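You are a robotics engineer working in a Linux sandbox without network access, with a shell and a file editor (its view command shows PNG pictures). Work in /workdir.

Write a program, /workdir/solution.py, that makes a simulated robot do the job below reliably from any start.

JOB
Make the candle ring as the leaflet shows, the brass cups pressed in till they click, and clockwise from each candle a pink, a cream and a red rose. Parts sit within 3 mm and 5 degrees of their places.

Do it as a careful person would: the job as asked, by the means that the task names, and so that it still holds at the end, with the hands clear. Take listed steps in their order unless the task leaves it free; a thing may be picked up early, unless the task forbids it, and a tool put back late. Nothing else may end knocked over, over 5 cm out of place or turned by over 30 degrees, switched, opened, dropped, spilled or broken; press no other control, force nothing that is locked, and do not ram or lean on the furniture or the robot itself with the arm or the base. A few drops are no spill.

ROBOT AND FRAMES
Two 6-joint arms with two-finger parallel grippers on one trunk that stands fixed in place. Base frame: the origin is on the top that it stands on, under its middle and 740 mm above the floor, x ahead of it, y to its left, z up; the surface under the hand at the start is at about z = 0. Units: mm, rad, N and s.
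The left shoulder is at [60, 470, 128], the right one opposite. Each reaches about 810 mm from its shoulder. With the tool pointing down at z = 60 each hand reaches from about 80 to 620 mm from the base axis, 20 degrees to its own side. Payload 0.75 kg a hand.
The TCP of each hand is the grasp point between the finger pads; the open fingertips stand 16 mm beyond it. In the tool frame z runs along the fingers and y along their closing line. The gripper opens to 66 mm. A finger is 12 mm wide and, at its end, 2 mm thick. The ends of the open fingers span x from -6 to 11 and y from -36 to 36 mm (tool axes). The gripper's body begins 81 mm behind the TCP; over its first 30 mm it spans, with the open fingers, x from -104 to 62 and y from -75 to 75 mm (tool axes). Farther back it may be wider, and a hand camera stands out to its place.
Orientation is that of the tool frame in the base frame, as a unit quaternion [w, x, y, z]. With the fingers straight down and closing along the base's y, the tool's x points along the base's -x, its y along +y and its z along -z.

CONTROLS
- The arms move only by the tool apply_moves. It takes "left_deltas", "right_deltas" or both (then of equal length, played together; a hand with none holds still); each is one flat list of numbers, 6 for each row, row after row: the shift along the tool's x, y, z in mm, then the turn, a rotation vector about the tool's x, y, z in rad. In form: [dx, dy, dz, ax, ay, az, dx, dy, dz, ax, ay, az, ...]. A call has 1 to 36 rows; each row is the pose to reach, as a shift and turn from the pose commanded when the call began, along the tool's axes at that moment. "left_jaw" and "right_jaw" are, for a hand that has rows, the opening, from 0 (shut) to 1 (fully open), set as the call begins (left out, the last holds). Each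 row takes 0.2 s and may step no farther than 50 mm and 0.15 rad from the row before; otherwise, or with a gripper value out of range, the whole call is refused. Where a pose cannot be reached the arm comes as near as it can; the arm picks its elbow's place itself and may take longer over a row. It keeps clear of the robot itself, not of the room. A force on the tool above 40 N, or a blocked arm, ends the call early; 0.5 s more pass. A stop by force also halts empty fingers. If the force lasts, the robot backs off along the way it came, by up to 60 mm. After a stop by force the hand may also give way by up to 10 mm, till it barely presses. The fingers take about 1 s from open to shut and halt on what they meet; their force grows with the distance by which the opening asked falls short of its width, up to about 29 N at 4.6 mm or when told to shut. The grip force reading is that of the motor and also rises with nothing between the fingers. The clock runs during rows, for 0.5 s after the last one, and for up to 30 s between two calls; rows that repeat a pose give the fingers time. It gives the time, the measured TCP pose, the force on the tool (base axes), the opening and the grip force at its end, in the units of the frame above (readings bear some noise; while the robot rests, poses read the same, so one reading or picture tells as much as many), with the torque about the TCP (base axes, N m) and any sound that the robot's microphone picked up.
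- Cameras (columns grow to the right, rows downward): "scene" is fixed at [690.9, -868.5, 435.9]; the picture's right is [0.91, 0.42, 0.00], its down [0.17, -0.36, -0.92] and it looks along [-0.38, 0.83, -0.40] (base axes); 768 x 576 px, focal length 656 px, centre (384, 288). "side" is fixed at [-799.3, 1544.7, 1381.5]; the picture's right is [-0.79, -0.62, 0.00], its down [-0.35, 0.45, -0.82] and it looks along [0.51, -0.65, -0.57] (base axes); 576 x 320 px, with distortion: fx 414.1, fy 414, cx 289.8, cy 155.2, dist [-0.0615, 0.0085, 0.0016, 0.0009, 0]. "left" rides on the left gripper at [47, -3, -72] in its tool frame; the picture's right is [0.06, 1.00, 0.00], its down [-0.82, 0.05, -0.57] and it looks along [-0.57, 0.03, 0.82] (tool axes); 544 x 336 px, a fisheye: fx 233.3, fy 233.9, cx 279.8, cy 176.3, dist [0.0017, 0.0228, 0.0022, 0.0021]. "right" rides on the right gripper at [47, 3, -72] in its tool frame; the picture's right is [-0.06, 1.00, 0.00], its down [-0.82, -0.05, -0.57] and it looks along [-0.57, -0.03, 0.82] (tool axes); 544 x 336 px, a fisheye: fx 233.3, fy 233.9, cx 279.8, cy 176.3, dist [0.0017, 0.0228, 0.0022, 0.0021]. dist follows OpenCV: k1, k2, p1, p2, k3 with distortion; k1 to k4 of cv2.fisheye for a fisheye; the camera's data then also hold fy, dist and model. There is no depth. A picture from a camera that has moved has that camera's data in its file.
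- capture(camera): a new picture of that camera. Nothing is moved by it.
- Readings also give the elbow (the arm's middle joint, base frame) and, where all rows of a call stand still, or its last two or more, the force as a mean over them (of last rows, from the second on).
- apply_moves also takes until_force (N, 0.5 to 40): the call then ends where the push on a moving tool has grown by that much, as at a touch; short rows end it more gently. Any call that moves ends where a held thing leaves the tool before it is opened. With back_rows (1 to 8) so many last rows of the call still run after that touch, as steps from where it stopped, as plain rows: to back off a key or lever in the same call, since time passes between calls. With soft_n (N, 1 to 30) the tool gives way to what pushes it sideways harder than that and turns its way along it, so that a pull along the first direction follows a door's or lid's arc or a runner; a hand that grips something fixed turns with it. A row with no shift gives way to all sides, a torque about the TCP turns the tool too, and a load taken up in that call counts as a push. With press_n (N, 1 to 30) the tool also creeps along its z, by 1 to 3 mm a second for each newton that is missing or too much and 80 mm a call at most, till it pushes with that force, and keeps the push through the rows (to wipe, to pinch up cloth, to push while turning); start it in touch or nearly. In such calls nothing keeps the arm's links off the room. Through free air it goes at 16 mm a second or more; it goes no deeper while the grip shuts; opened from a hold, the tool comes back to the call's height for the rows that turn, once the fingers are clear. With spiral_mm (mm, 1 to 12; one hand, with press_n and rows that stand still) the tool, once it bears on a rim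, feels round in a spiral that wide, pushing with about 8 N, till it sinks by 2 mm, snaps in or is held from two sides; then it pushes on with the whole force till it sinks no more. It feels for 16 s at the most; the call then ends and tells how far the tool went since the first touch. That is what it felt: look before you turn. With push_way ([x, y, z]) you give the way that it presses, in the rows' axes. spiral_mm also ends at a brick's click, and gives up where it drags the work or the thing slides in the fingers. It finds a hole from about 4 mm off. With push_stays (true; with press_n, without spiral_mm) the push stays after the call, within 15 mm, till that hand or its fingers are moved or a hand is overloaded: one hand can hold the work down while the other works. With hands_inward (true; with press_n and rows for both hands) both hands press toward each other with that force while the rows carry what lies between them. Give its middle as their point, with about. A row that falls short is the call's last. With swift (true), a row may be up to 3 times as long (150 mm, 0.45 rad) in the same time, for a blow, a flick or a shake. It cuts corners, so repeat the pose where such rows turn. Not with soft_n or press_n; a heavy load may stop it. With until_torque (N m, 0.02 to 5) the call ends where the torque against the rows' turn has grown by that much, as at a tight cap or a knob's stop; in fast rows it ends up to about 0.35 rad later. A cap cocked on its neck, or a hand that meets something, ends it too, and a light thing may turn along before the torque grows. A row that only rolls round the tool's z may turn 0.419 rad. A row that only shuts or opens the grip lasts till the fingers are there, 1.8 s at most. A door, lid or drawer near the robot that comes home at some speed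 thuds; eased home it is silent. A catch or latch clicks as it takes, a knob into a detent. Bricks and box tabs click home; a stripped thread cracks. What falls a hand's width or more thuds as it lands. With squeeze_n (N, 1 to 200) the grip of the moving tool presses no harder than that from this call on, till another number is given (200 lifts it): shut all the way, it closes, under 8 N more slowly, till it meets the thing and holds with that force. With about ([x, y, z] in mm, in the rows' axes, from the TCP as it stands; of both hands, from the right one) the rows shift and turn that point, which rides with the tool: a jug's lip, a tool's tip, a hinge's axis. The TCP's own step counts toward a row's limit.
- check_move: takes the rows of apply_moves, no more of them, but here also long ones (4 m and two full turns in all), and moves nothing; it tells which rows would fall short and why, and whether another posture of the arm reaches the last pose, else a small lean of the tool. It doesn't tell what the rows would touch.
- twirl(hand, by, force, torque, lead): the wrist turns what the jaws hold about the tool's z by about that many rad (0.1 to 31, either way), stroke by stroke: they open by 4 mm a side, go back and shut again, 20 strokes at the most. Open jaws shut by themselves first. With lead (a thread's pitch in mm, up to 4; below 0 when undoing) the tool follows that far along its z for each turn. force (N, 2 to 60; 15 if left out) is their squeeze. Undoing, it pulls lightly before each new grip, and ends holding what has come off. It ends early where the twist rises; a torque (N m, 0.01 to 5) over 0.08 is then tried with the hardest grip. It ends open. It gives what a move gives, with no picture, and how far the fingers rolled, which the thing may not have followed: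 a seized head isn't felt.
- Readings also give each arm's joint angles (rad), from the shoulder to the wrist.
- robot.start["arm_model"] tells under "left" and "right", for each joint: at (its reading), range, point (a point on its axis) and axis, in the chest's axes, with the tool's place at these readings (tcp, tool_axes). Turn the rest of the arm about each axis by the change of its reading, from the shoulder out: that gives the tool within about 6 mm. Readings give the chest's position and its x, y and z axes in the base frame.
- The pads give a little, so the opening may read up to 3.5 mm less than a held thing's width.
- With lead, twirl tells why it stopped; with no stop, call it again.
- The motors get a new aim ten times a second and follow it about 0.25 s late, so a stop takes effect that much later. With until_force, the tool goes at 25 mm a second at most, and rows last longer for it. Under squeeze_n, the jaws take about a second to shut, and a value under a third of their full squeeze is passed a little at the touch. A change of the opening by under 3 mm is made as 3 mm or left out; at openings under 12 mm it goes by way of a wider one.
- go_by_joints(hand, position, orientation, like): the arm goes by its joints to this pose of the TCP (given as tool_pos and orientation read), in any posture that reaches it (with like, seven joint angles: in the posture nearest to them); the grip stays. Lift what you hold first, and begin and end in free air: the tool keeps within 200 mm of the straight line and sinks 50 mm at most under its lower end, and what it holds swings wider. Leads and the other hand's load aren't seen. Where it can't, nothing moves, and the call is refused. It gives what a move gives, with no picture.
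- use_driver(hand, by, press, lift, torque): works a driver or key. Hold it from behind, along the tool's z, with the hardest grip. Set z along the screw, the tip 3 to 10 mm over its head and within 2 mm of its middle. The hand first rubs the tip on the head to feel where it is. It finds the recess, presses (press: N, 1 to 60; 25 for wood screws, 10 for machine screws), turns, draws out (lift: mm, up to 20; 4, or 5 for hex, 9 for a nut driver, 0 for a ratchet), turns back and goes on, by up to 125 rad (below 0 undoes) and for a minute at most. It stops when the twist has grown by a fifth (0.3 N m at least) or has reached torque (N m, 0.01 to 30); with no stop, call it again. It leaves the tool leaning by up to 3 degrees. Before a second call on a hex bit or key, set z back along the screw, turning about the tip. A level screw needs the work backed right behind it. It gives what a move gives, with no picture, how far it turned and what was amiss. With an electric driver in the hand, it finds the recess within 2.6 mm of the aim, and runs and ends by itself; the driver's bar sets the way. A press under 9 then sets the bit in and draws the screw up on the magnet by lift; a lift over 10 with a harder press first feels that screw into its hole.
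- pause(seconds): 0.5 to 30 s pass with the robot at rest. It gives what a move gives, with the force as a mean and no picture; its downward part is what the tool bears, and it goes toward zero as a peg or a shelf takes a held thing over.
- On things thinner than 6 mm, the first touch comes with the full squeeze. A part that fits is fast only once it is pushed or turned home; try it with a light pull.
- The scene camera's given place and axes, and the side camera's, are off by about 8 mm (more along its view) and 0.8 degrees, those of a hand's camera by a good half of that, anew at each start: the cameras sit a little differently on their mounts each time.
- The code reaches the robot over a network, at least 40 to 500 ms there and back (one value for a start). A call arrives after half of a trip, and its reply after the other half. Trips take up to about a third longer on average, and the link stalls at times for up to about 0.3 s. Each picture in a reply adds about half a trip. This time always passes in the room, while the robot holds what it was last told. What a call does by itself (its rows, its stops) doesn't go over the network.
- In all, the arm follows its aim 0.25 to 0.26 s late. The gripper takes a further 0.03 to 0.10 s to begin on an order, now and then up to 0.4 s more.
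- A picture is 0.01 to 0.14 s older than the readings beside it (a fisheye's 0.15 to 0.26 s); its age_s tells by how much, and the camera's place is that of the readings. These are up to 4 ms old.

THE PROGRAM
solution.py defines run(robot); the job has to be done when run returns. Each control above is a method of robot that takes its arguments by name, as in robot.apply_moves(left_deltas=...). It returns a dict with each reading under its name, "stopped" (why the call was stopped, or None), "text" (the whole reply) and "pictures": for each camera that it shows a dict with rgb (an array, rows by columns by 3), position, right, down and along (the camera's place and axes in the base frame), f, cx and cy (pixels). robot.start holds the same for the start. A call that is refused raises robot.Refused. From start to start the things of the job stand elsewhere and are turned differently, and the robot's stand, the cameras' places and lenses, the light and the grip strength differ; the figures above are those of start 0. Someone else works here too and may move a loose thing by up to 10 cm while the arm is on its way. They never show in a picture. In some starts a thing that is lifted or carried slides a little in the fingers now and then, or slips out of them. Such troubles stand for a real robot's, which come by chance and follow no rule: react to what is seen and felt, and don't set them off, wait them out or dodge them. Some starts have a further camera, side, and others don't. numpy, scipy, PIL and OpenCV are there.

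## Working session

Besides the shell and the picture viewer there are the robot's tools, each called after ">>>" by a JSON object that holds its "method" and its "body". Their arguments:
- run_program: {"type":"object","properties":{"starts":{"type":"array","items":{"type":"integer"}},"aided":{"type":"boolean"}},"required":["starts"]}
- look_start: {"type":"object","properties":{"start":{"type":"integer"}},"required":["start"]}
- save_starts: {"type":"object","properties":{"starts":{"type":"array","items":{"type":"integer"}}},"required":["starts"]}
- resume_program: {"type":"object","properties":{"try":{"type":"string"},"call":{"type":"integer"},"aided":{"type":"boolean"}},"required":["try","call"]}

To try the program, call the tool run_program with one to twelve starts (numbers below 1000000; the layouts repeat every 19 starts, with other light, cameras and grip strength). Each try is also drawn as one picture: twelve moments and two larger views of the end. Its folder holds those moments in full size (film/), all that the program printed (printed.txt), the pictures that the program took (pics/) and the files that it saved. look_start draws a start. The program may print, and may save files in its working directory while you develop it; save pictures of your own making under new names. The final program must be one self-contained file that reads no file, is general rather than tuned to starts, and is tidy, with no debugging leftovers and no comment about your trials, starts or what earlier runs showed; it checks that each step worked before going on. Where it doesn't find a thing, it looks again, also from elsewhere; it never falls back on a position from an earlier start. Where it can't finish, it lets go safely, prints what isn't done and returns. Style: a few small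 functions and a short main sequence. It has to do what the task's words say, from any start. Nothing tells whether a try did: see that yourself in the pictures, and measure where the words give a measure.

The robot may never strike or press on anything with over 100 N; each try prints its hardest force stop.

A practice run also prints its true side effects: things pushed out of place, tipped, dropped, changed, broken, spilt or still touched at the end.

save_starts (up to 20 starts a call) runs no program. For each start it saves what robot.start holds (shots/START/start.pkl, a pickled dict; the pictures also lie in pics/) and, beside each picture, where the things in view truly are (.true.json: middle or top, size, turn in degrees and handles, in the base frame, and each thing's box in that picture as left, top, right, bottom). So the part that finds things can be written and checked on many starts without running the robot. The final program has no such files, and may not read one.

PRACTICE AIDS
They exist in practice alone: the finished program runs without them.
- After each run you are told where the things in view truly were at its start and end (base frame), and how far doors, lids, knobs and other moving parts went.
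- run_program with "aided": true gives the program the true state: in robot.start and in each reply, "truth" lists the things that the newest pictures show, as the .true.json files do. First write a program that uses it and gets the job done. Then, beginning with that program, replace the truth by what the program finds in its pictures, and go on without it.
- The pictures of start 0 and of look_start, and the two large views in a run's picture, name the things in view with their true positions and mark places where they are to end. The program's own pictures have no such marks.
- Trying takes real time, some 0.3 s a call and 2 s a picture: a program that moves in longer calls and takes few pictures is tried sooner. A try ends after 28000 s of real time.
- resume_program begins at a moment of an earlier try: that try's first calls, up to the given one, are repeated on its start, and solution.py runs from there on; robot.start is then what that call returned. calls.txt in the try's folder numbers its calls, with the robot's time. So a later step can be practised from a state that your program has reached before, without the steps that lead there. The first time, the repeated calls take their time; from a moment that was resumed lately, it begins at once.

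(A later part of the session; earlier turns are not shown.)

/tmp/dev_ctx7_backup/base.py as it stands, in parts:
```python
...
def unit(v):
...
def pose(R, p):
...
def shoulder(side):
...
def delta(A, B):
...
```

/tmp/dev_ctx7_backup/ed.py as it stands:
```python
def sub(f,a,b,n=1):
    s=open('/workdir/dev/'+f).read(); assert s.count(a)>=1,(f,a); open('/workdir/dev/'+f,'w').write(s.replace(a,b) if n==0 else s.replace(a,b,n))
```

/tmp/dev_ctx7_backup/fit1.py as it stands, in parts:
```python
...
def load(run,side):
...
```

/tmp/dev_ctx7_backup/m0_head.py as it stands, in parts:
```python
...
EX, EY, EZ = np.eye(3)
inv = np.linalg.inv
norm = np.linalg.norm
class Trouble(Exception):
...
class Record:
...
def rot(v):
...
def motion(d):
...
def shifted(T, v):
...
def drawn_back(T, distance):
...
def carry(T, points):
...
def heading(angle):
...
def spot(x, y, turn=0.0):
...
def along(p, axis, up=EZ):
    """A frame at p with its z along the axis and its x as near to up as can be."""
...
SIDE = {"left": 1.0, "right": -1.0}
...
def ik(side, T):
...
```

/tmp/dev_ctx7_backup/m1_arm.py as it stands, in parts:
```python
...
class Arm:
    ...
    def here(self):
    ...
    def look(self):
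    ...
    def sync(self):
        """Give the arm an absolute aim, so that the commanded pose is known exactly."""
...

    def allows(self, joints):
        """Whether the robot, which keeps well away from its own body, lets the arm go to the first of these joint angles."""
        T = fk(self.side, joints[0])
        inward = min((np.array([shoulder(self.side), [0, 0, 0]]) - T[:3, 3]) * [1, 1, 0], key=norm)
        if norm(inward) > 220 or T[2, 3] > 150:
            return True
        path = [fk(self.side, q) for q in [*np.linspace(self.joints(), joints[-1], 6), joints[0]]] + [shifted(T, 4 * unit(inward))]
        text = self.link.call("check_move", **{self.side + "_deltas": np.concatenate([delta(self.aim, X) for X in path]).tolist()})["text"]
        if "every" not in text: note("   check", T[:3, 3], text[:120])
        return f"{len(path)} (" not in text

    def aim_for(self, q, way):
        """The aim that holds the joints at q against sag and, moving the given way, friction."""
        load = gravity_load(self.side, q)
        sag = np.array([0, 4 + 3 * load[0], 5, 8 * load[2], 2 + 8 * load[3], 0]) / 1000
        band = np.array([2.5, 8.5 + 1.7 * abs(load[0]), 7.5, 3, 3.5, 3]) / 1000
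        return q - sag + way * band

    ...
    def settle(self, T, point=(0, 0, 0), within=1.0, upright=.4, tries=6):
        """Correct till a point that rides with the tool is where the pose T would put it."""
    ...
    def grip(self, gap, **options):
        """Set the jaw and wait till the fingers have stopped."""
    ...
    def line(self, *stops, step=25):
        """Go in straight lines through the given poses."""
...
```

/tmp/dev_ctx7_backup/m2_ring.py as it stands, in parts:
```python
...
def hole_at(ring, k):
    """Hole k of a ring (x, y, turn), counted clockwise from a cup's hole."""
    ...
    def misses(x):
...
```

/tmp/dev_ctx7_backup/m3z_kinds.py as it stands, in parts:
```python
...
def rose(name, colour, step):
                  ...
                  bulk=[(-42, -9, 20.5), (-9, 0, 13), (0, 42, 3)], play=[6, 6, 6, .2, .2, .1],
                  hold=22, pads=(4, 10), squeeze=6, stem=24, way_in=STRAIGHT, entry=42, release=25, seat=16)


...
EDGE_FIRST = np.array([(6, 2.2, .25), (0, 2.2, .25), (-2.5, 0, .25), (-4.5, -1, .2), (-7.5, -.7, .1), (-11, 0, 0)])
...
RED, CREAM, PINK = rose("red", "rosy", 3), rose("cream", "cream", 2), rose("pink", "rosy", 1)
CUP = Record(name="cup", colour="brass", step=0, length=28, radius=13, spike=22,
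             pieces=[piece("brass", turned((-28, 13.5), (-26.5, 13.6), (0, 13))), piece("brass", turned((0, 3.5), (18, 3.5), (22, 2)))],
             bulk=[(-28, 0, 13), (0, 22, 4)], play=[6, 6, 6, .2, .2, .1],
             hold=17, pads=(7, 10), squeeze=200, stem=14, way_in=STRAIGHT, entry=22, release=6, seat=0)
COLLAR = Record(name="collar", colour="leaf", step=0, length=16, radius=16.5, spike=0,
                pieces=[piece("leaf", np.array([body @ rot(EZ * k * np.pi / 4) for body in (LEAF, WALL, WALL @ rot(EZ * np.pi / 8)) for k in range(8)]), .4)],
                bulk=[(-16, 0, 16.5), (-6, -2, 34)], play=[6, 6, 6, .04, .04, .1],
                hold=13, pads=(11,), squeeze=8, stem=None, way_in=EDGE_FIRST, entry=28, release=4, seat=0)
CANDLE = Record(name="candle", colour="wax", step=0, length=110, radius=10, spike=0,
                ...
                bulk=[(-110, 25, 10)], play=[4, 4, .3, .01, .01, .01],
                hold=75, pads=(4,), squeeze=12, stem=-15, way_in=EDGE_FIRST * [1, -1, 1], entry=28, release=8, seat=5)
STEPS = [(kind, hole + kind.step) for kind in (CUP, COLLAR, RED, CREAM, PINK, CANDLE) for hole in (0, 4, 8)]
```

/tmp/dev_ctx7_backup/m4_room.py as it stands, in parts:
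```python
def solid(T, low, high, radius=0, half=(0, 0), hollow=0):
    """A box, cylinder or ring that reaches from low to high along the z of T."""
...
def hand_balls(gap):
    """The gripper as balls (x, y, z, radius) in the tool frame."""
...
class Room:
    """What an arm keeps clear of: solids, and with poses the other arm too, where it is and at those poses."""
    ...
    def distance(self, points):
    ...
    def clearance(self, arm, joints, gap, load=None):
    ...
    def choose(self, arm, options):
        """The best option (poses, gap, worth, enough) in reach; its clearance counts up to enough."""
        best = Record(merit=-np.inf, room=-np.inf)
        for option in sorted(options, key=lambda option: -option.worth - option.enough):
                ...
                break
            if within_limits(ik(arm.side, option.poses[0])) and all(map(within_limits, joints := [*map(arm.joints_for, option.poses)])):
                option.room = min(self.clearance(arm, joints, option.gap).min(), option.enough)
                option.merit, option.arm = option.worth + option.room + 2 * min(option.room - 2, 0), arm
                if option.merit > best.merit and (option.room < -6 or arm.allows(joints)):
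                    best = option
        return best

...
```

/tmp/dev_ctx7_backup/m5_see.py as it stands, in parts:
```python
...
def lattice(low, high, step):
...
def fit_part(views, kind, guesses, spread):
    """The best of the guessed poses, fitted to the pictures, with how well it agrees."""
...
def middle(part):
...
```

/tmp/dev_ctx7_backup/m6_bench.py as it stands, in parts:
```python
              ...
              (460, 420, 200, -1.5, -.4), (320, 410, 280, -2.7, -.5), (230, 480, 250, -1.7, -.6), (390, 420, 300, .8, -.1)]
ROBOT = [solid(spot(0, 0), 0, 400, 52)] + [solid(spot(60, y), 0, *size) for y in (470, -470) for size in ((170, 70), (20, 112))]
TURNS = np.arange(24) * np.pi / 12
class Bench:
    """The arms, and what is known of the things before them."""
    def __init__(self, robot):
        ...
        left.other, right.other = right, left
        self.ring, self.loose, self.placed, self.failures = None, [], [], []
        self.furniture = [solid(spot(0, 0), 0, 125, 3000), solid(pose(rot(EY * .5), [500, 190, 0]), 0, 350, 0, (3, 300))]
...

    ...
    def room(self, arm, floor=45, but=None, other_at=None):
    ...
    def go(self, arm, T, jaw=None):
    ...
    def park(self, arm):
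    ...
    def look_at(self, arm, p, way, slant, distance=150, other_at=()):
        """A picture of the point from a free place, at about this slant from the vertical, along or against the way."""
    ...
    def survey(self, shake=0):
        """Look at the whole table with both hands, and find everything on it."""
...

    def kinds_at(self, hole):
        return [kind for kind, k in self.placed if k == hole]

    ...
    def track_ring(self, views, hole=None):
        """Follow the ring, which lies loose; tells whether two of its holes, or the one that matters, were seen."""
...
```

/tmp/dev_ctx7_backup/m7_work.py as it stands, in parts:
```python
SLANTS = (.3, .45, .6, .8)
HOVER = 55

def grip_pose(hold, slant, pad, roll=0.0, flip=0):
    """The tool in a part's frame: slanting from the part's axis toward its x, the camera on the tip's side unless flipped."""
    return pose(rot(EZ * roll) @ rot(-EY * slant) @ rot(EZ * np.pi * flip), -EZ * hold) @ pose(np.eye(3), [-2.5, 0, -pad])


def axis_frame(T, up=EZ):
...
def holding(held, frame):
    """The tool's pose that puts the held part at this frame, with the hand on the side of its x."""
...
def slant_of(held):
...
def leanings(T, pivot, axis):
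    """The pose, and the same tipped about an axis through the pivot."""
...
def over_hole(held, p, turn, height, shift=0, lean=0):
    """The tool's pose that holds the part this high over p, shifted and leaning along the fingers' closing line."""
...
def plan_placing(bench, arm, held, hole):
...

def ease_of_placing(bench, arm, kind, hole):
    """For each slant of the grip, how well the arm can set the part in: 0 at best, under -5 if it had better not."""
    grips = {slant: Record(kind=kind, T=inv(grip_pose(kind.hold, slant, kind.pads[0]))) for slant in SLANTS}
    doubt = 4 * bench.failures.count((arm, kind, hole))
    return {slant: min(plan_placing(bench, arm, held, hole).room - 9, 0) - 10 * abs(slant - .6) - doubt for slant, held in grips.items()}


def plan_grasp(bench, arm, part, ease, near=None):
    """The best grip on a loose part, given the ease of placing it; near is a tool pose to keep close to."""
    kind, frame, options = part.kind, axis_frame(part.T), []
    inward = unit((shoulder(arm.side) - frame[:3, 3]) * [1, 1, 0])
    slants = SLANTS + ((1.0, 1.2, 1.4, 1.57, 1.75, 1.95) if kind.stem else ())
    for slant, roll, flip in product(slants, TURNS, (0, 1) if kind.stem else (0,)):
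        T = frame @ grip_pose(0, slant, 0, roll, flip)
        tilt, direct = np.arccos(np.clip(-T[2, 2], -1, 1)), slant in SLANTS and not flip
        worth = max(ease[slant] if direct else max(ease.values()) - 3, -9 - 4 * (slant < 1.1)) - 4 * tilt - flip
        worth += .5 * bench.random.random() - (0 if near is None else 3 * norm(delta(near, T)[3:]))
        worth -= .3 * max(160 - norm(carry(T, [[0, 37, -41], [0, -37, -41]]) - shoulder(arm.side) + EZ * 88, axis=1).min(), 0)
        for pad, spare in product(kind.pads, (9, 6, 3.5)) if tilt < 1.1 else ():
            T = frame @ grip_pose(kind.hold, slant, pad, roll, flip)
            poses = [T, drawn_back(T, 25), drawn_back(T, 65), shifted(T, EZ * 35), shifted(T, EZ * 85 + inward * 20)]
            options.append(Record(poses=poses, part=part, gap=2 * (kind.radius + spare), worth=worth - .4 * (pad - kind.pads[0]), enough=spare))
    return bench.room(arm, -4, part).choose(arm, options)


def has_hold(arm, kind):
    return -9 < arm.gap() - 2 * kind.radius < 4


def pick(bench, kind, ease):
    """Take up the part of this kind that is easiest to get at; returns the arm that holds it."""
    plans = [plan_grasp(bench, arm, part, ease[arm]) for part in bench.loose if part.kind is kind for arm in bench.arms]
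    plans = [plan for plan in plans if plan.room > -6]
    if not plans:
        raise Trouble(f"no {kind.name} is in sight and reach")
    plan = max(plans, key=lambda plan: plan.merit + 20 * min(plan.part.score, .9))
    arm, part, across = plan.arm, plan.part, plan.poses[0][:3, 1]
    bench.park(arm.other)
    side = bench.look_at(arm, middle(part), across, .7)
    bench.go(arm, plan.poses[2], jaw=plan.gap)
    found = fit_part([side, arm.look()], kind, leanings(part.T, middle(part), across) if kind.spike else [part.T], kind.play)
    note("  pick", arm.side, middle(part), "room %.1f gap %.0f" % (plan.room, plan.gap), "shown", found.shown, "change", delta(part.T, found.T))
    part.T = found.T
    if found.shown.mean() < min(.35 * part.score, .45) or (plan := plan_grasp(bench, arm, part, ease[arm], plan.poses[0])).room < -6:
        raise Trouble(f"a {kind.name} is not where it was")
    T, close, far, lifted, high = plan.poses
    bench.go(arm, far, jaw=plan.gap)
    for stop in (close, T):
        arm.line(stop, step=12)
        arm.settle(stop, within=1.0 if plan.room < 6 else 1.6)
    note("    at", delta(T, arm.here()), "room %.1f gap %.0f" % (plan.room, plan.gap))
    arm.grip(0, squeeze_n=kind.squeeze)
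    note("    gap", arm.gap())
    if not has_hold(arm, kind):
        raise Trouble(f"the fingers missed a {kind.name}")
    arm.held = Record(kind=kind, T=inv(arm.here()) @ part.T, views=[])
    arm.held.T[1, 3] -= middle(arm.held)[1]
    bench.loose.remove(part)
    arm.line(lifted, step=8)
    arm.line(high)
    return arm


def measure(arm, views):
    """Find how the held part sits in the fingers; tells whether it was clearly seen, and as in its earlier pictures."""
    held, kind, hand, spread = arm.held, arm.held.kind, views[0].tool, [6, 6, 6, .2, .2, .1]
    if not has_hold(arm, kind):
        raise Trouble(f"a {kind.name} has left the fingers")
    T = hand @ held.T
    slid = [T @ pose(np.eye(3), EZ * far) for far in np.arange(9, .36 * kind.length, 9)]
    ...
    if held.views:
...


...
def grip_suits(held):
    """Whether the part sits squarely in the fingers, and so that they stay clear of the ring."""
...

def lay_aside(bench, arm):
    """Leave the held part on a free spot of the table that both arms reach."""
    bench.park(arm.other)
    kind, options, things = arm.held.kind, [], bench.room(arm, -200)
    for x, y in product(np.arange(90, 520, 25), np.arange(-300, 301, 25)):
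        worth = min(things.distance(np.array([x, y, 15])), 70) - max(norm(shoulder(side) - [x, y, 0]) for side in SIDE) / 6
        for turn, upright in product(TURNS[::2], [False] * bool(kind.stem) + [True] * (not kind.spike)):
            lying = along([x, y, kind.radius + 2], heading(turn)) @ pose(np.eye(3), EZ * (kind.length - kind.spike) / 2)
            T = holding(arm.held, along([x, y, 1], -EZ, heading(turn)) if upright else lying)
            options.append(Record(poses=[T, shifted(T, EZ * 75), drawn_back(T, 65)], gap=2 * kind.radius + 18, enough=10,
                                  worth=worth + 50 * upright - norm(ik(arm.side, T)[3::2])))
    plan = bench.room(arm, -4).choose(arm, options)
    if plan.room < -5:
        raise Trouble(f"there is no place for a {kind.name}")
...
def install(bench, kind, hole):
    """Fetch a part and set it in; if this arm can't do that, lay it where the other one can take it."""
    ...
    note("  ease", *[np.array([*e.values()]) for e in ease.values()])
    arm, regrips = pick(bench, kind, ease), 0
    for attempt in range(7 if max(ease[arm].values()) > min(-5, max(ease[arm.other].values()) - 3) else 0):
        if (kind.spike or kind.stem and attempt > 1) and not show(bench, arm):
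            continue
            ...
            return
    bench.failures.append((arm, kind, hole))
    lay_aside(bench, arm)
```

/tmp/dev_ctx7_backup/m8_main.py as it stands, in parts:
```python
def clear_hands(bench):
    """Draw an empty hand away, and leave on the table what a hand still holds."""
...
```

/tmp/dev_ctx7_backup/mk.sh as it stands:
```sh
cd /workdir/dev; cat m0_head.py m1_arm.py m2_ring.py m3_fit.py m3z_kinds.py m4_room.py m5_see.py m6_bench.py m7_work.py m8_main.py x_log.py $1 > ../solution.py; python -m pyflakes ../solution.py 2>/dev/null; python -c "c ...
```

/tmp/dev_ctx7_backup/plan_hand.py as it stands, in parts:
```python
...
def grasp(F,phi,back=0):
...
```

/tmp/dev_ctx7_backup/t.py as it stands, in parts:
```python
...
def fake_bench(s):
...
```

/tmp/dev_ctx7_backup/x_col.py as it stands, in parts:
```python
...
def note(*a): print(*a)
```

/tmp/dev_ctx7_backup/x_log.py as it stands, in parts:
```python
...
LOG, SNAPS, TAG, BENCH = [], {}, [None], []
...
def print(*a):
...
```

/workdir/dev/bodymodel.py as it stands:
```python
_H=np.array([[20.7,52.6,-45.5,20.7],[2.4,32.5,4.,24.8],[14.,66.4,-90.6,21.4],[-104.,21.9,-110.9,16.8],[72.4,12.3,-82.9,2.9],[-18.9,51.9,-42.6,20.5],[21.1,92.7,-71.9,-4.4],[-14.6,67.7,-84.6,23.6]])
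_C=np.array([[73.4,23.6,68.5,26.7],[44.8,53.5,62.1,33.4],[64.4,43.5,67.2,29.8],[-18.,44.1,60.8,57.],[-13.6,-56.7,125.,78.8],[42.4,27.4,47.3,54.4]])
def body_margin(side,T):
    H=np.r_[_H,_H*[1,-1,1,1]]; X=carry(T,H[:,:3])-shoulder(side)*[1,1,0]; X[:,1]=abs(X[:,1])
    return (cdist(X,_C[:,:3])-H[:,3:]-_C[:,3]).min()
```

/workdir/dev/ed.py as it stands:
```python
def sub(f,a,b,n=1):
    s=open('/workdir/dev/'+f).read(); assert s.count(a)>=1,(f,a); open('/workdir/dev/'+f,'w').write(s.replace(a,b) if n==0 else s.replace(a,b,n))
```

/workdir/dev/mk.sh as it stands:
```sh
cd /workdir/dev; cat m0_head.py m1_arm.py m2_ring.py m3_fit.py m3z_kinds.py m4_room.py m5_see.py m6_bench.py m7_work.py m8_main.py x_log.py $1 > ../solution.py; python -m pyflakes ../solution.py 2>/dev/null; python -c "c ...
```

View /workdir/v/a.png

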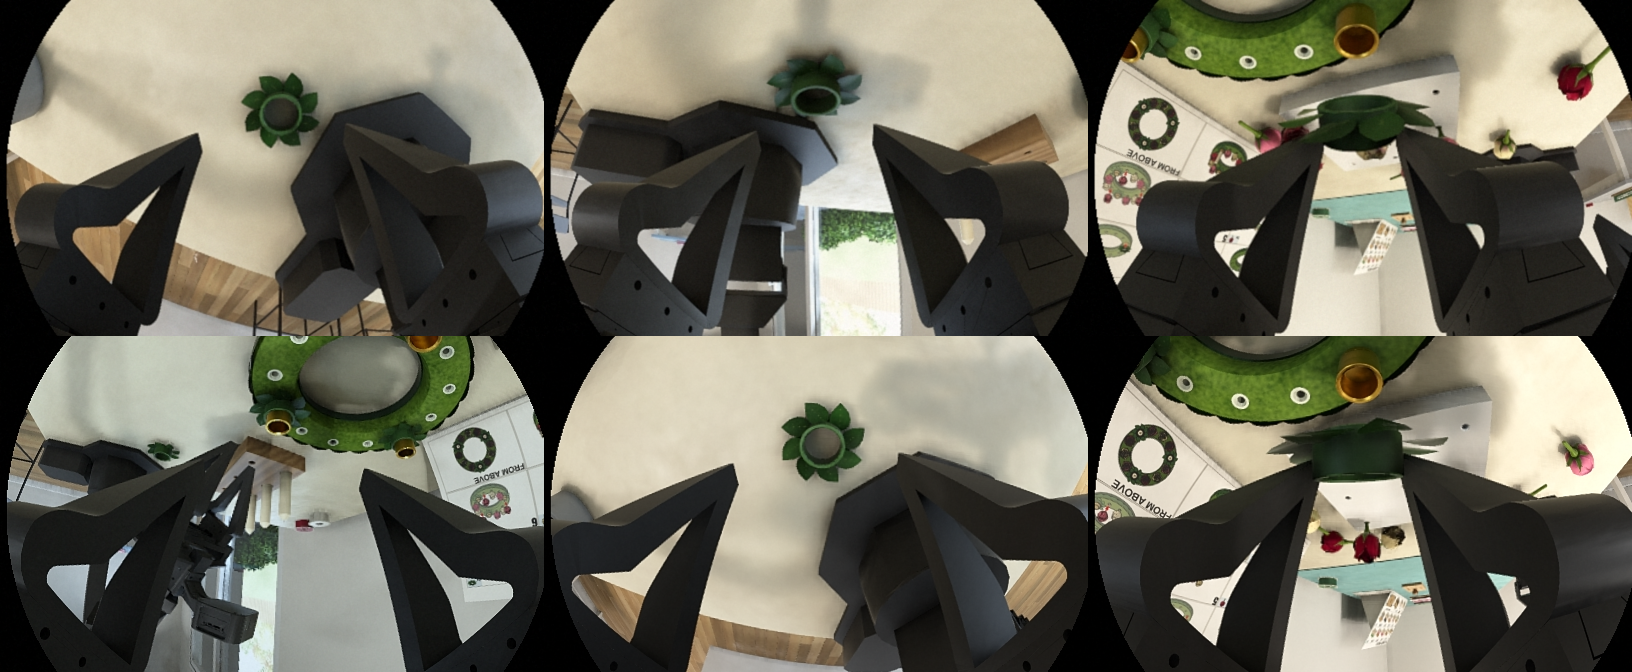

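```bash
cd /workdir/dev; python - <<'E'
from ed import sub
import re
s=open('m1_arm.py').read()
a=s.index('    def allows(self, joints):'); b=s.index('    def aim_for(')
open('m1_arm.py','w').write(s[:a]+s[b:])
sub('m4_room.py',"""                option.room = min(self.clearance(arm, joints, option.gap).min(), option.enough)
                option.merit, option.arm = option.worth + option.room + 2 * min(option.room - 2, 0), arm
                if option.merit > best.merit and (option.room < -6 or arm.allows(joints)):
                    best = option
""","""                option.arm, option.room = arm, min(self.clearance(arm, joints, option.gap).min(), option.enough)
                option.strain = 15 * max(.75 - min(q[2] for q in joints), 0)
                option.merit = option.worth - option.strain + option.room + 2 * min(option.room - 2, 0)
                best = max(best, option, key=lambda option: option.merit)
""")
sub('m4_room.py',"best = Record(merit=-np.inf, room=-np.inf)","best = Record(merit=-np.inf, room=-np.inf, strain=0)")
sub('m6_bench.py',"""ROBOT = [solid(spot(0, 0), 0, 400, 52)] + [solid(spot(60, y), 0, *size) for y in (470, -470) for size in ((170, 70), (20, 112))]""",
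"""ROBOT = [solid(spot(0, 0), 0, 200, 54)] + [solid(spot(58, y), 0, *size) for y in (470, -470) for size in ((170, 70), (84, 91, (25, 17)))]""")
sub('m6_bench.py',"self.ring, self.loose, self.placed, self.failures = None, [], [], []","self.ring, self.loose, self.placed, self.failures, self.misses = None, [], [], [], []")
sub('m7_work.py',"""def grip_pose(hold, slant, pad, roll=0.0, flip=0):
    \"\"\"The tool in a part's frame: slanting from the part's axis toward its x, the camera on the tip's side unless flipped.\"\"\"
    return pose(rot(EZ * roll) @ rot(-EY * slant) @ rot(EZ * np.pi * flip), -EZ * hold)""","""def grip_pose(hold, slant, pad, roll=0.0, twist=0.0):
    \"\"\"The tool in a part's frame: slanting from the part's axis toward its x, the camera on the tip's side unless twisted.\"\"\"
    return pose(rot(EZ * roll) @ rot(-EY * slant) @ rot(EZ * twist), -EZ * hold)""")
s=open('m7_work.py').read()
a=s.index('def ease_of_placing'); b=s.index('def has_hold')
s=s[:a]+'''def ease_of_placing(bench, arm, kind, hole):
    """For each slant of the grip, how well the arm can set the part in: 0 at best, under -5 if it had better not."""
    plans = {slant: plan_placing(bench, arm, Record(kind=kind, T=inv(grip_pose(kind.hold, slant, kind.pads[0]))), hole) for slant in SLANTS}
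    doubt = 4 * bench.failures.count((arm, kind, hole))
    return {slant: min(plan.room - 9, 0) - plan.strain - 10 * abs(slant - .6) - doubt for slant, plan in plans.items()}


def plan_grasp(bench, arm, part, ease, near=None):
    """The best grip on a loose part, given the ease of placing it; near is a tool pose to keep close to."""
    kind, frame, options = part.kind, axis_frame(part.T), []
    slants = SLANTS + ((1.0, 1.2, 1.4, 1.57, 1.75, 1.95) if kind.stem else ())
    for slant, roll, flip, skew in product(slants, TURNS, (0, 1), kind.skews):
        T = frame @ grip_pose(0, slant, 0, roll, np.pi * flip + skew)
        tilt, aside = np.arccos(np.clip(-T[2, 2], -1, 1)), skew != 0 or flip and not kind.stem
        worth = max(ease[slant] if slant in SLANTS and not flip else max(ease.values()) - 3, -9 - 4 * (slant < 1.1))
        worth -= 4 * tilt + flip + 7 * aside + 4 * abs(skew) + (0 if near is None else 3 * norm(delta(near, T)[3:]))
        worth += (.5 + 2 * bench.misses_at(part)) * bench.random.random()
        for pad, spare in product(kind.pads, (9, 6, 3.5)) if tilt < 1.1 else ():
            T, gap = frame @ grip_pose(kind.hold, slant, pad, roll, np.pi * flip + skew), 2 * (kind.radius + spare)
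            if carry(T, [(x, y * gap / 2, 16) for x in (-2, 7) for y in (-1, 1)])[:, 2].min() > 0:
                poses = [T, drawn_back(T, 25), drawn_back(T, 65), shifted(T, EZ * 35), shifted(T, EZ * 85)]
                options.append(Record(poses=poses, part=part, gap=gap, aside=aside, worth=worth - .4 * (pad - kind.pads[0]), enough=spare))
    return bench.room(arm, -4, part).choose(arm, options)


'''+s[b:]
a=s.index('def pick('); b=s.index('def measure')
s=s[:a]+'''def pick(bench, kind, ease):
    """Take up the part of this kind that is easiest to get at; returns the plan that was carried out."""
    plans = [plan_grasp(bench, arm, part, ease[arm]) for part in bench.loose if part.kind is kind for arm in bench.arms]
    plans = [plan for plan in plans if plan.room > -6]
    if not plans:
        raise Trouble(f"no {kind.name} is in sight and reach")
    plan = max(plans, key=lambda plan: plan.merit + 20 * min(plan.part.score, .9) - 8 * bench.misses_at(plan.part))
    arm, part, across = plan.arm, plan.part, plan.poses[0][:3, 1]
    needed = min(.35 * part.score, .45) * arm.trust ** .5 * .7 ** bench.misses_at(part)
    bench.misses.append(middle(part))
    bench.park(arm.other)
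    side = bench.look_at(arm, middle(part), across, .7)
    bench.go(arm, plan.poses[2], jaw=plan.gap)
    found = fit_part([side, arm.look()], kind, leanings(part.T, middle(part), across) if kind.spike else [part.T], kind.play)
    note("  pick", arm.side, middle(part), "room %.1f gap %.0f" % (plan.room, plan.gap), "shown", found.shown, "change", delta(part.T, found.T), "needed %.2f" % needed, "aside", plan.aside)
    part.T = found.T
    if found.shown.mean() < needed or found.shown[1] < needed / 3:
        raise Trouble(f"a {kind.name} is not where it was")
    if (plan := plan_grasp(bench, arm, part, ease[arm], plan.poses[0])).room < -6:
        raise Trouble(f"a {kind.name} is out of reach")
    take(bench, arm, part, plan)
    bench.misses.pop()
    return plan


def take(bench, arm, part, plan):
    T, close, far, lifted, high = plan.poses
    bench.go(arm, far, jaw=plan.gap)
    for stop in (close, T):
        arm.line(stop, step=12)
        arm.settle(stop, within=1.0 if plan.room < 6 else 1.6)
    note("    at", delta(T, arm.here()), "room %.1f gap %.0f" % (plan.room, plan.gap))
    if norm(delta(T, arm.here())[:3]) < 6:
        arm.grip(0, squeeze_n=part.kind.squeeze)
    note("    gap", arm.gap())
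    if not has_hold(arm, part.kind):
        raise Trouble(f"the fingers missed a {part.kind.name}")
    arm.held = Record(kind=part.kind, T=inv(arm.here()) @ part.T, views=[])
    arm.held.T[1, 3] -= middle(arm.held)[1]
    bench.loose.remove(part)
    arm.line(lifted, step=8)
    arm.line(high)


'''+s[b:]
a=s.index('def lay_aside'); b=s.index('    plan = bench.room(arm, -4).choose(arm, options)\n    if plan.room < -5')
s=s[:a]+'''def lay_aside(bench, arm):
    """Leave the held part on a free spot of the table that both arms reach."""
    bench.park(arm.other)
    kind, options, spots = arm.held.kind, [], lattice((90, -400, 15), (520, 400, 15), 20).reshape(-1, 3)
    worths = np.minimum(bench.room(arm, -200).distance(spots), 75) + 8 * bench.random.random(len(spots))
    worths -= cdist(spots, [shoulder(side) for side in SIDE]).max(1) / 6
    for k, turn, pitch in product(np.argsort(-worths)[:60], TURNS, kind.rests):
        T = spot(0, 0, turn) @ motion([0, 0, 0, 0, pitch, 0]) @ spot(0, 0, np.pi) @ pose(np.eye(3), EZ * (kind.length - kind.spike) / 2)
        T = holding(arm.held, shifted(T, spots[k] - EZ * (13.5 + min(carry(T, p.points)[..., 2].min() for p in kind.pieces))))
        options.append(Record(poses=[T, shifted(T, EZ * 75), drawn_back(T, 65)], gap=2 * kind.radius + 18, enough=10,
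                              worth=worths[k] - 40 * abs(pitch - kind.rests[0]) - norm(ik(arm.side, T)[3::2])))
'''+s[b:]
open('m7_work.py','w').write(s)
sub('m7_work.py',"""    arm, regrips = pick(bench, kind, ease), 0
    for attempt in range(7 if max(ease[arm].values()) > min(-5, max(ease[arm.other].values()) - 3) else 0):
""","""    grasp = pick(bench, kind, ease)
    arm, regrips = grasp.arm, 0
    suited = max(ease[arm].values()) > min(-5, max(ease[arm.other].values()) - 3)
    for attempt in range(7 if suited and not grasp.aside else 0):
""")
sub('m7_work.py',"    bench.failures.append((arm, kind, hole))\n","    bench.failures.append((arm, kind, None if grasp.aside else hole))\n")
sub('m6_bench.py',"    def kinds_at(self, hole):","""    def misses_at(self, part):
        return sum(norm(middle(part) - p) < 25 for p in self.misses)

    def kinds_at(self, hole):""")
sub('m3z_kinds.py',"hold=22, pads=(4, 10), squeeze=6,","skews=(0, .5, -.5, .9, -.9), rests=(1.85, 1.57, 2.3),\n                  hold=22, pads=(4, 10), squeeze=6,")
sub('m3z_kinds.py',"hold=17, pads=(7, 10),","skews=(0,), rests=(1.57, 1.87, 2.2),\n             hold=17, pads=(7, 10),")
sub('m3z_kinds.py',"hold=13, pads=(11,),","skews=(0,), rests=np.pi + np.array([0, .3, -.3, .6, -.6]),\n                hold=13, pads=(11,),")
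sub('m3z_kinds.py',"hold=75, pads=(4,),","skews=(0,), rests=(np.pi, 1.57),\n                hold=75, pads=(4,),")
sub('m3z_kinds.py',"play=[6, 6, 6, .04, .04, .1]","play=[6, 6, 3, .04, .04, .1]")
E
cat > t5.py <<'E'
from t import *
exec(open('bodymodel.py').read())
def fb(s):
    b=fake_bench(s); b.failures=[]; b.misses=[]
    for a in b.arms: a.trust=1
    return b
if __name__=='__main__':
  b=fb(9); b.loose=[]; b.furniture=b.furniture[2:]; arm=b.arms[0]; ease={s:-10*abs(s-.6) for s in SLANTS}
  for az in (-.12,-1.3):
    c=shoulder('left')*[1,1,0]+142*heading(np.array(az))
    t=time.time()
    for a in np.arange(12)*np.pi/6:
        way=heading(a+az)*np.cos(.28)-EZ*np.sin(.28); part=Record(kind=RED,T=along(c+EZ*22+way*21,way),score=1); b.loose=[part]
        p=plan_grasp(b,arm,part,ease); T=p.poses[0]; L=inv(T)@part.T
        print('%.2f %3.0f room %.1f/%s aside %d slant %.2f skew %.2f tilt %.2f yz %.2f body %.1f merit %.1f'%(az,np.degrees(a),p.room,p.enough,p.aside,np.arctan2(L[0,2],L[2,2]),L[1,2],np.arccos(-T[2,2]),T[2,1],body_margin('left',T),p.merit))
    part=Record(kind=COLLAR,T=along(c,-EZ),score=1); b.loose=[part]; p=plan_grasp(b,arm,part,ease); T=p.poses[0]
    print('collar room %.1f aside %d body %.1f'%(p.room,p.aside,body_margin('left',T)),(time.time()-t)/13)
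E
OMP_NUM_THREADS=1 python t5.py
```

```text
-0.12   0 room 9.0/9 aside 0 slant -1.57 skew -0.00 tilt 0.28 yz -0.00 body 20.1 merit 4.1
-0.12  30 room 8.9/9 aside 0 slant 1.75 skew -0.00 tilt 0.53 yz -0.25 body 13.3 merit 1.5
-0.12  60 room 3.5/3.5 aside 0 slant 1.57 skew 0.00 tilt 0.59 yz -0.48 body 6.2 merit -3.9
-0.12  90 room 3.5/3.5 aside 0 slant 1.40 skew 0.00 tilt 0.77 yz -0.68 body 3.4 merit -4.7
-0.12 120 room 3.4/3.5 aside 0 slant 0.60 skew -0.00 tilt 0.91 yz -0.68 body -0.0 merit -2.3
-0.12 150 room 5.7/6 aside 0 slant 0.60 skew 0.00 tilt 0.72 yz 0.25 body 11.2 merit 3.0
-0.12 180 room 9.0/9 aside 0 slant 0.60 skew 0.00 tilt 0.69 yz -0.00 body 22.2 merit 6.6
-0.12 210 room 6.7/9 aside 0 slant 0.60 skew -0.00 tilt 0.72 yz -0.25 body 17.2 merit 4.2
-0.12 240 room 3.5/3.5 aside 0 slant 0.60 skew 0.00 tilt 0.80 yz 0.48 body 3.1 merit -1.6
-0.12 270 room 3.4/3.5 aside 0 slant 0.80 skew 0.00 tilt 0.82 yz 0.68 body 0.0 merit -3.9
-0.12 300 room 2.8/3.5 aside 0 slant 1.57 skew 0.00 tilt 0.59 yz 0.48 body -1.6 merit -4.8
-0.12 330 room 6.0/6 aside 0 slant 1.75 skew 0.00 tilt 0.53 yz 0.25 body 6.8 merit -1.2
collar room 3.5 aside 0 body -1.6 0.6677973087017353
-1.30   0 room 9.0/9 aside 0 slant -1.57 skew -0.00 tilt 0.28 yz -0.00 body 24.3 merit 4.2
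-1.30  30 room 5.5/6 aside 0 slant 1.75 skew 0.00 tilt 0.53 yz -0.25 body 12.2 merit 0.5
-1.30  60 room 3.4/3.5 aside 0 slant 1.40 skew 0.00 tilt 0.52 yz -0.48 body 4.7 merit -4.0
-1.30  90 room 3.4/3.5 aside 0 slant 0.60 skew 0.00 tilt 0.91 yz -0.68 body 2.3 merit -2.4
-1.30 120 room 2.5/3.5 aside 0 slant 0.60 skew -0.00 tilt 0.72 yz -0.25 body 1.8 merit 0.1
-1.30 150 room 9.0/9 aside 0 slant 0.60 skew -0.00 tilt 0.69 yz -0.00 body 15.2 merit 6.3
-1.30 180 room 9.0/9 aside 0 slant 0.60 skew -0.00 tilt 0.69 yz -0.00 body 29.0 merit 6.4
-1.30 210 room 6.7/9 aside 0 slant 0.60 skew -0.00 tilt 0.72 yz -0.25 body 18.2 merit 4.0
-1.30 240 room 3.5/3.5 aside 0 slant 0.60 skew 0.00 tilt 0.80 yz 0.48 body 3.0 merit -1.9
-1.30 270 room 3.5/3.5 aside 0 slant 1.40 skew -0.00 tilt 0.52 yz 0.48 body 3.1 merit -3.5
-1.30 300 room 6.0/6 aside 0 slant 1.57 skew -0.00 tilt 0.59 yz 0.48 body 5.9 merit -1.6
-1.30 330 room 9.0/9 aside 0 slant -1.95 skew -0.00 tilt 0.66 yz -0.00 body 13.7 merit 2.4
collar room 7.9 aside 0 body 0.8 0.561927446952233
```

```bash
cd /workdir/dev; python - <<'E'
from ed import sub
sub('m6_bench.py',"(84, 91, (25, 17))","(86, 97, (25, 17))")
sub('m7_work.py',"worth -= 4 * tilt + flip + 7 * aside + 4 * abs(skew)","worth -= 4 * tilt + 4 * T[2, 1] ** 2 + flip + 3 * aside + 2 * abs(skew)")
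E
OMP_NUM_THREADS=1 python t5.py
```

```text
-0.12   0 room 9.0/9 aside 0 slant -1.75 skew -0.00 tilt 0.46 yz -0.00 body 20.3 merit 3.5
-0.12  30 room 8.8/9 aside 1 slant -1.57 skew 0.48 tilt 0.38 yz 0.09 body 20.3 merit -0.4
-0.12  60 room 9.0/9 aside 1 slant -1.57 skew 0.78 tilt 0.59 yz 0.08 body 23.0 merit -1.9
-0.12  90 room 5.8/6 aside 1 slant 1.30 skew -0.77 tilt 1.02 yz -0.37 body 18.5 merit -6.3
-0.12 120 room 5.3/6 aside 1 slant 0.40 skew 0.44 tilt 0.69 yz 0.50 body 19.7 merit -5.6
-0.12 150 room 9.0/9 aside 1 slant 0.40 skew 0.44 tilt 0.80 yz 0.12 body 23.0 merit 1.4
-0.12 180 room 9.0/9 aside 0 slant 0.60 skew 0.00 tilt 0.69 yz -0.00 body 22.2 merit 6.6
-0.12 210 room 9.0/9 aside 1 slant 0.40 skew -0.44 tilt 0.80 yz -0.12 body 21.2 merit 1.4
-0.12 240 room 9.0/9 aside 1 slant 1.01 skew -0.73 tilt 0.50 yz 0.26 body 20.0 merit -3.1
-0.12 270 room 7.3/9 aside 1 slant 1.30 skew 0.77 tilt 1.02 yz 0.37 body 16.9 merit -7.4
-0.12 300 room 8.5/9 aside 1 slant -1.57 skew -0.78 tilt 0.59 yz -0.08 body 18.6 merit -2.5
-0.12 330 room 9.0/9 aside 1 slant -1.57 skew -0.48 tilt 0.38 yz -0.09 body 20.7 merit -0.3
collar room 9.0 aside 1 body 27.0 1.471181686107929
-1.30   0 room 9.0/9 aside 0 slant -1.75 skew -0.00 tilt 0.46 yz -0.00 body 27.2 merit 3.4
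-1.30  30 room 9.0/9 aside 1 slant -1.57 skew 0.48 tilt 0.38 yz 0.09 body 27.6 merit -0.4
-1.30  60 room 9.0/9 aside 1 slant -1.57 skew 0.78 tilt 0.59 yz 0.08 body 25.6 merit -1.9
-1.30  90 room 7.9/9 aside 1 slant 1.30 skew -0.77 tilt 1.02 yz -0.37 body 22.8 merit -6.9
-1.30 120 room 9.0/9 aside 1 slant 0.77 skew 0.66 tilt 0.38 yz 0.06 body 17.5 merit -0.2
-1.30 150 room 6.7/9 aside 0 slant 0.60 skew 0.00 tilt 0.72 yz 0.25 body 21.0 merit 3.8
-1.30 180 room 9.0/9 aside 0 slant 0.60 skew -0.00 tilt 0.69 yz -0.00 body 29.0 merit 6.4
-1.30 210 room 9.0/9 aside 1 slant 0.40 skew -0.44 tilt 0.80 yz -0.12 body 29.2 merit 1.2
-1.30 240 room 5.4/6 aside 1 slant 1.01 skew -0.73 tilt 0.50 yz 0.26 body 19.0 merit -4.3
-1.30 270 room 5.9/6 aside 1 slant 1.30 skew 0.77 tilt 0.52 yz 0.20 body 12.6 merit -4.1
-1.30 300 room 9.0/9 aside 1 slant -1.30 skew -0.77 tilt 0.28 yz -0.06 body 21.2 merit -0.6
-1.30 330 room 9.0/9 aside 0 slant 1.75 skew -0.00 tilt 0.53 yz 0.25 body 14.3 merit 1.5
collar room 3.5 aside 0 body 0.8 1.124010782975417
```

```bash
cd /workdir/dev; cat > q17.py <<'E'
from t5 import *
B,FREE=pickle.load(open('bound.pkl','rb'))
def bpose(b):
    side,trunk,A,T,s,_=b; return shifted(T,unit((A-T)[:3,3])*s)
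H=hand_balls(66); HH=np.r_[_H,_H*[1,-1,1,1]] if 0 else None
import t5
for name,R in [('now',ROBOT)]+[((r,top),[ROBOT[0]]+[solid(spot(58, y), 0, *size) for y in (470, -470) for size in ((top, r), (86, 94, (25, 17)))]) for r,top in ((70,170),(85,170),(95,170),(85,210),(100,140))]:
    room=Room(R); e=np.array([(room.distance(carry(bpose(b),H[:,:3]))-H[:,3]).min() for b in B]); tr=np.array([b[1] for b in B])
    print(name,np.percentile(e[~tr],[1,10,50,90,97,99,100]),np.percentile(e[tr],[1,10,50,90,99,100]))
b=fb(9); b.furniture=b.furniture[2:]; arm=b.arms[0]; ease={s:-10*abs(s-.6) for s in SLANTS}
c=shoulder('left')*[1,1,0]+142*heading(np.array(-1.3)); part=Record(kind=COLLAR,T=along(c,-EZ),score=1); b.loose=[part]
for k in range(3):
    p=plan_grasp(b,arm,part,ease); T=p.poses[0]; Hh=np.r_[t5._H,t5._H*[1,-1,1,1]]; X=carry(T,Hh[:,:3])-shoulder('left')*[1,1,0]; X[:,1]=abs(X[:,1])
    d=cdist(X,t5._C[:,:3])-Hh[:,3:]-t5._C[:,3]; i,j=np.unravel_index(d.argmin(),d.shape); print(p.room,p.gap,p.aside,d.min(),Hh[i],t5._C[j],X[i])
E
OMP_NUM_THREADS=1 python q17.py
```

```text
now [-26.96 -15.87  -9.97  -4.69  -1.86  -0.05   4.85] [-60.85 -46.72 -22.36  -3.17   1.85  10.17]
(70, 170) [-26.96 -13.87  -7.42  -2.18   0.17   1.82   4.85] [-60.85 -46.72 -22.36  -3.17   1.85  10.17]
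(85, 170) [-38.8  -17.35  -7.78  -2.54  -0.14   1.51   4.85] [-60.85 -46.72 -22.36  -3.17   1.85  10.17]
(95, 170) [-47.69 -22.03  -8.15  -2.91  -0.58   1.14   3.16] [-60.85 -46.72 -22.36  -3.17   1.85  10.17]
(85, 210) [-47.84 -20.74  -7.91  -2.72  -0.26   1.51   4.85] [-60.85 -46.72 -22.36  -3.17   1.85  10.17]
(100, 140) [-38.81 -18.32  -8.24  -3.07  -0.74   1.1    3.16] [-60.85 -46.72 -22.36  -3.17   1.85  10.17]
3.5 40.0 0 0.798824067245917 [-18.9  51.9 -42.6  20.5] [-18.   44.1  60.8  57. ] [-13.26 121.79  69.32]
3.5 40.0 0 0.798824067245917 [-18.9  51.9 -42.6  20.5] [-18.   44.1  60.8  57. ] [-13.26 121.79  69.32]
3.5 40.0 0 0.798824067245917 [-18.9  51.9 -42.6  20.5] [-18.   44.1  60.8  57. ] [-13.26 121.79  69.32]
```

```bash
cd /workdir/dev; python - <<'E'
from ed import sub
sub('m6_bench.py',"(86, 97, (25, 17))","(86, 95, (25, 17))")
E
cat > x_exp.py <<'E'

WAYS = dict(A=EDGE_FIRST,
            B=np.array([(11, 3, .45), (2.5, 3, .45), (1, 0, .45), (0, -1, .4), (-2.5, -1, .27), (-6, -.7, .13), (-11, 0, 0)]),
            C=np.array([(13, 3, .6), (4, 3, .6), (2, 1.3, .6), (1, -.5, .5), (-.5, -1.2, .38), (-3, -1.2, .25), (-6.5, -.7, .12), (-11, 0, 0)]),
            D=np.array([(9, 4, .35), (2, 4, .35), (1.5, -1.5, .35), (-1, -2, .3), (-3.5, -1.5, .2), (-7, -.7, .1), (-11, 0, 0)]))
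def trial(bench, arm, hole, name, de, dd):
    held, kind, other, p = arm.held, arm.held.kind, arm.other, hole_at(bench.ring, hole)
    plan = PLAN[0]
    nudge = de * heading(plan.turn) + dd * heading(plan.turn + np.pi / 2)
    above = lambda *station: over_hole(held, hole_at(bench.ring, hole) + nudge, plan.turn, *station)
    bench.go(arm, above(kind.entry + HOVER))
    views = [arm.look(), other.look()]
    if not bench.track_ring(views, hole) or not (measure(arm, views) and grip_suits(held)): return False
    first, *way_in = [above(*station) for station in WAYS[name] + [kind.entry, 0, 0]]
    arm.line(first, step=12); arm.settle(first, carry(held.T, EZ * kind.spike), .6)
    arm.line(*way_in, step=3); lags = [(arm.here() @ held.T - way_in[-1] @ held.T)[2, 3]]
    if lags[0] < 5.5:
        arm.line(above(kind.release), step=3); lags.append((arm.here() @ held.T - above(kind.release) @ held.T)[2, 3])
    note('TRIAL', name, kind.squeeze, de, dd, '%.2f %.2f' % (slant_of(held), held.T[1, 2]), 'gap', arm.gap(), np.array(lags))
    arm.line(above(kind.entry + 6), above(kind.entry + HOVER), step=8)
    return True
PLAN = [None]
def _run(robot):
    bench = Bench(robot); rng = np.random.default_rng(int(robot.start['pictures']['left']['rgb'].sum()))
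    for arm in bench.arms: arm.sync()
    hole = int(rng.choice([4, 8, 8, 0])); COLLAR.squeeze = int(rng.choice([8, 16, 25])); COLLAR.way_in = WAYS['C']; n = 0
    for attempt in range(5):
        try:
            clear_hands(bench); bench.survey(shake=attempt > 0)
            while not bench.placed: install(bench, CUP, hole)
            while n < 32:
                TAG[0] = 'collar %d' % hole
                ease = {arm: ease_of_placing(bench, arm, COLLAR, hole) for arm in bench.arms}
                grasp = pick(bench, COLLAR, ease); arm = grasp.arm; PLAN[0] = plan = plan_placing(bench, arm, arm.held, hole)
                if not grasp.aside and plan.room > 0:
                    bench.track_ring([bench.look_at(arm.other, hole_at(bench.ring, hole) + EZ * 55, plan.poses[0][:3, 1], .85, other_at=plan.poses)], hole)
                    while n < 32 and trial(bench, arm, hole, 'ABCD'[n % 4], float(rng.choice([-3, -2, -1, 0, 1, 2, 3])), float(rng.choice([-1, 0, 1]))): n += 1
                else: bench.failures.append((arm, COLLAR, hole))
                lay_aside(bench, arm)
            break
        except Trouble as t: print('Trouble', t)
    clear_hands(bench)
E
sh mk.sh x_exp.py
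```

```text
(no output)
```

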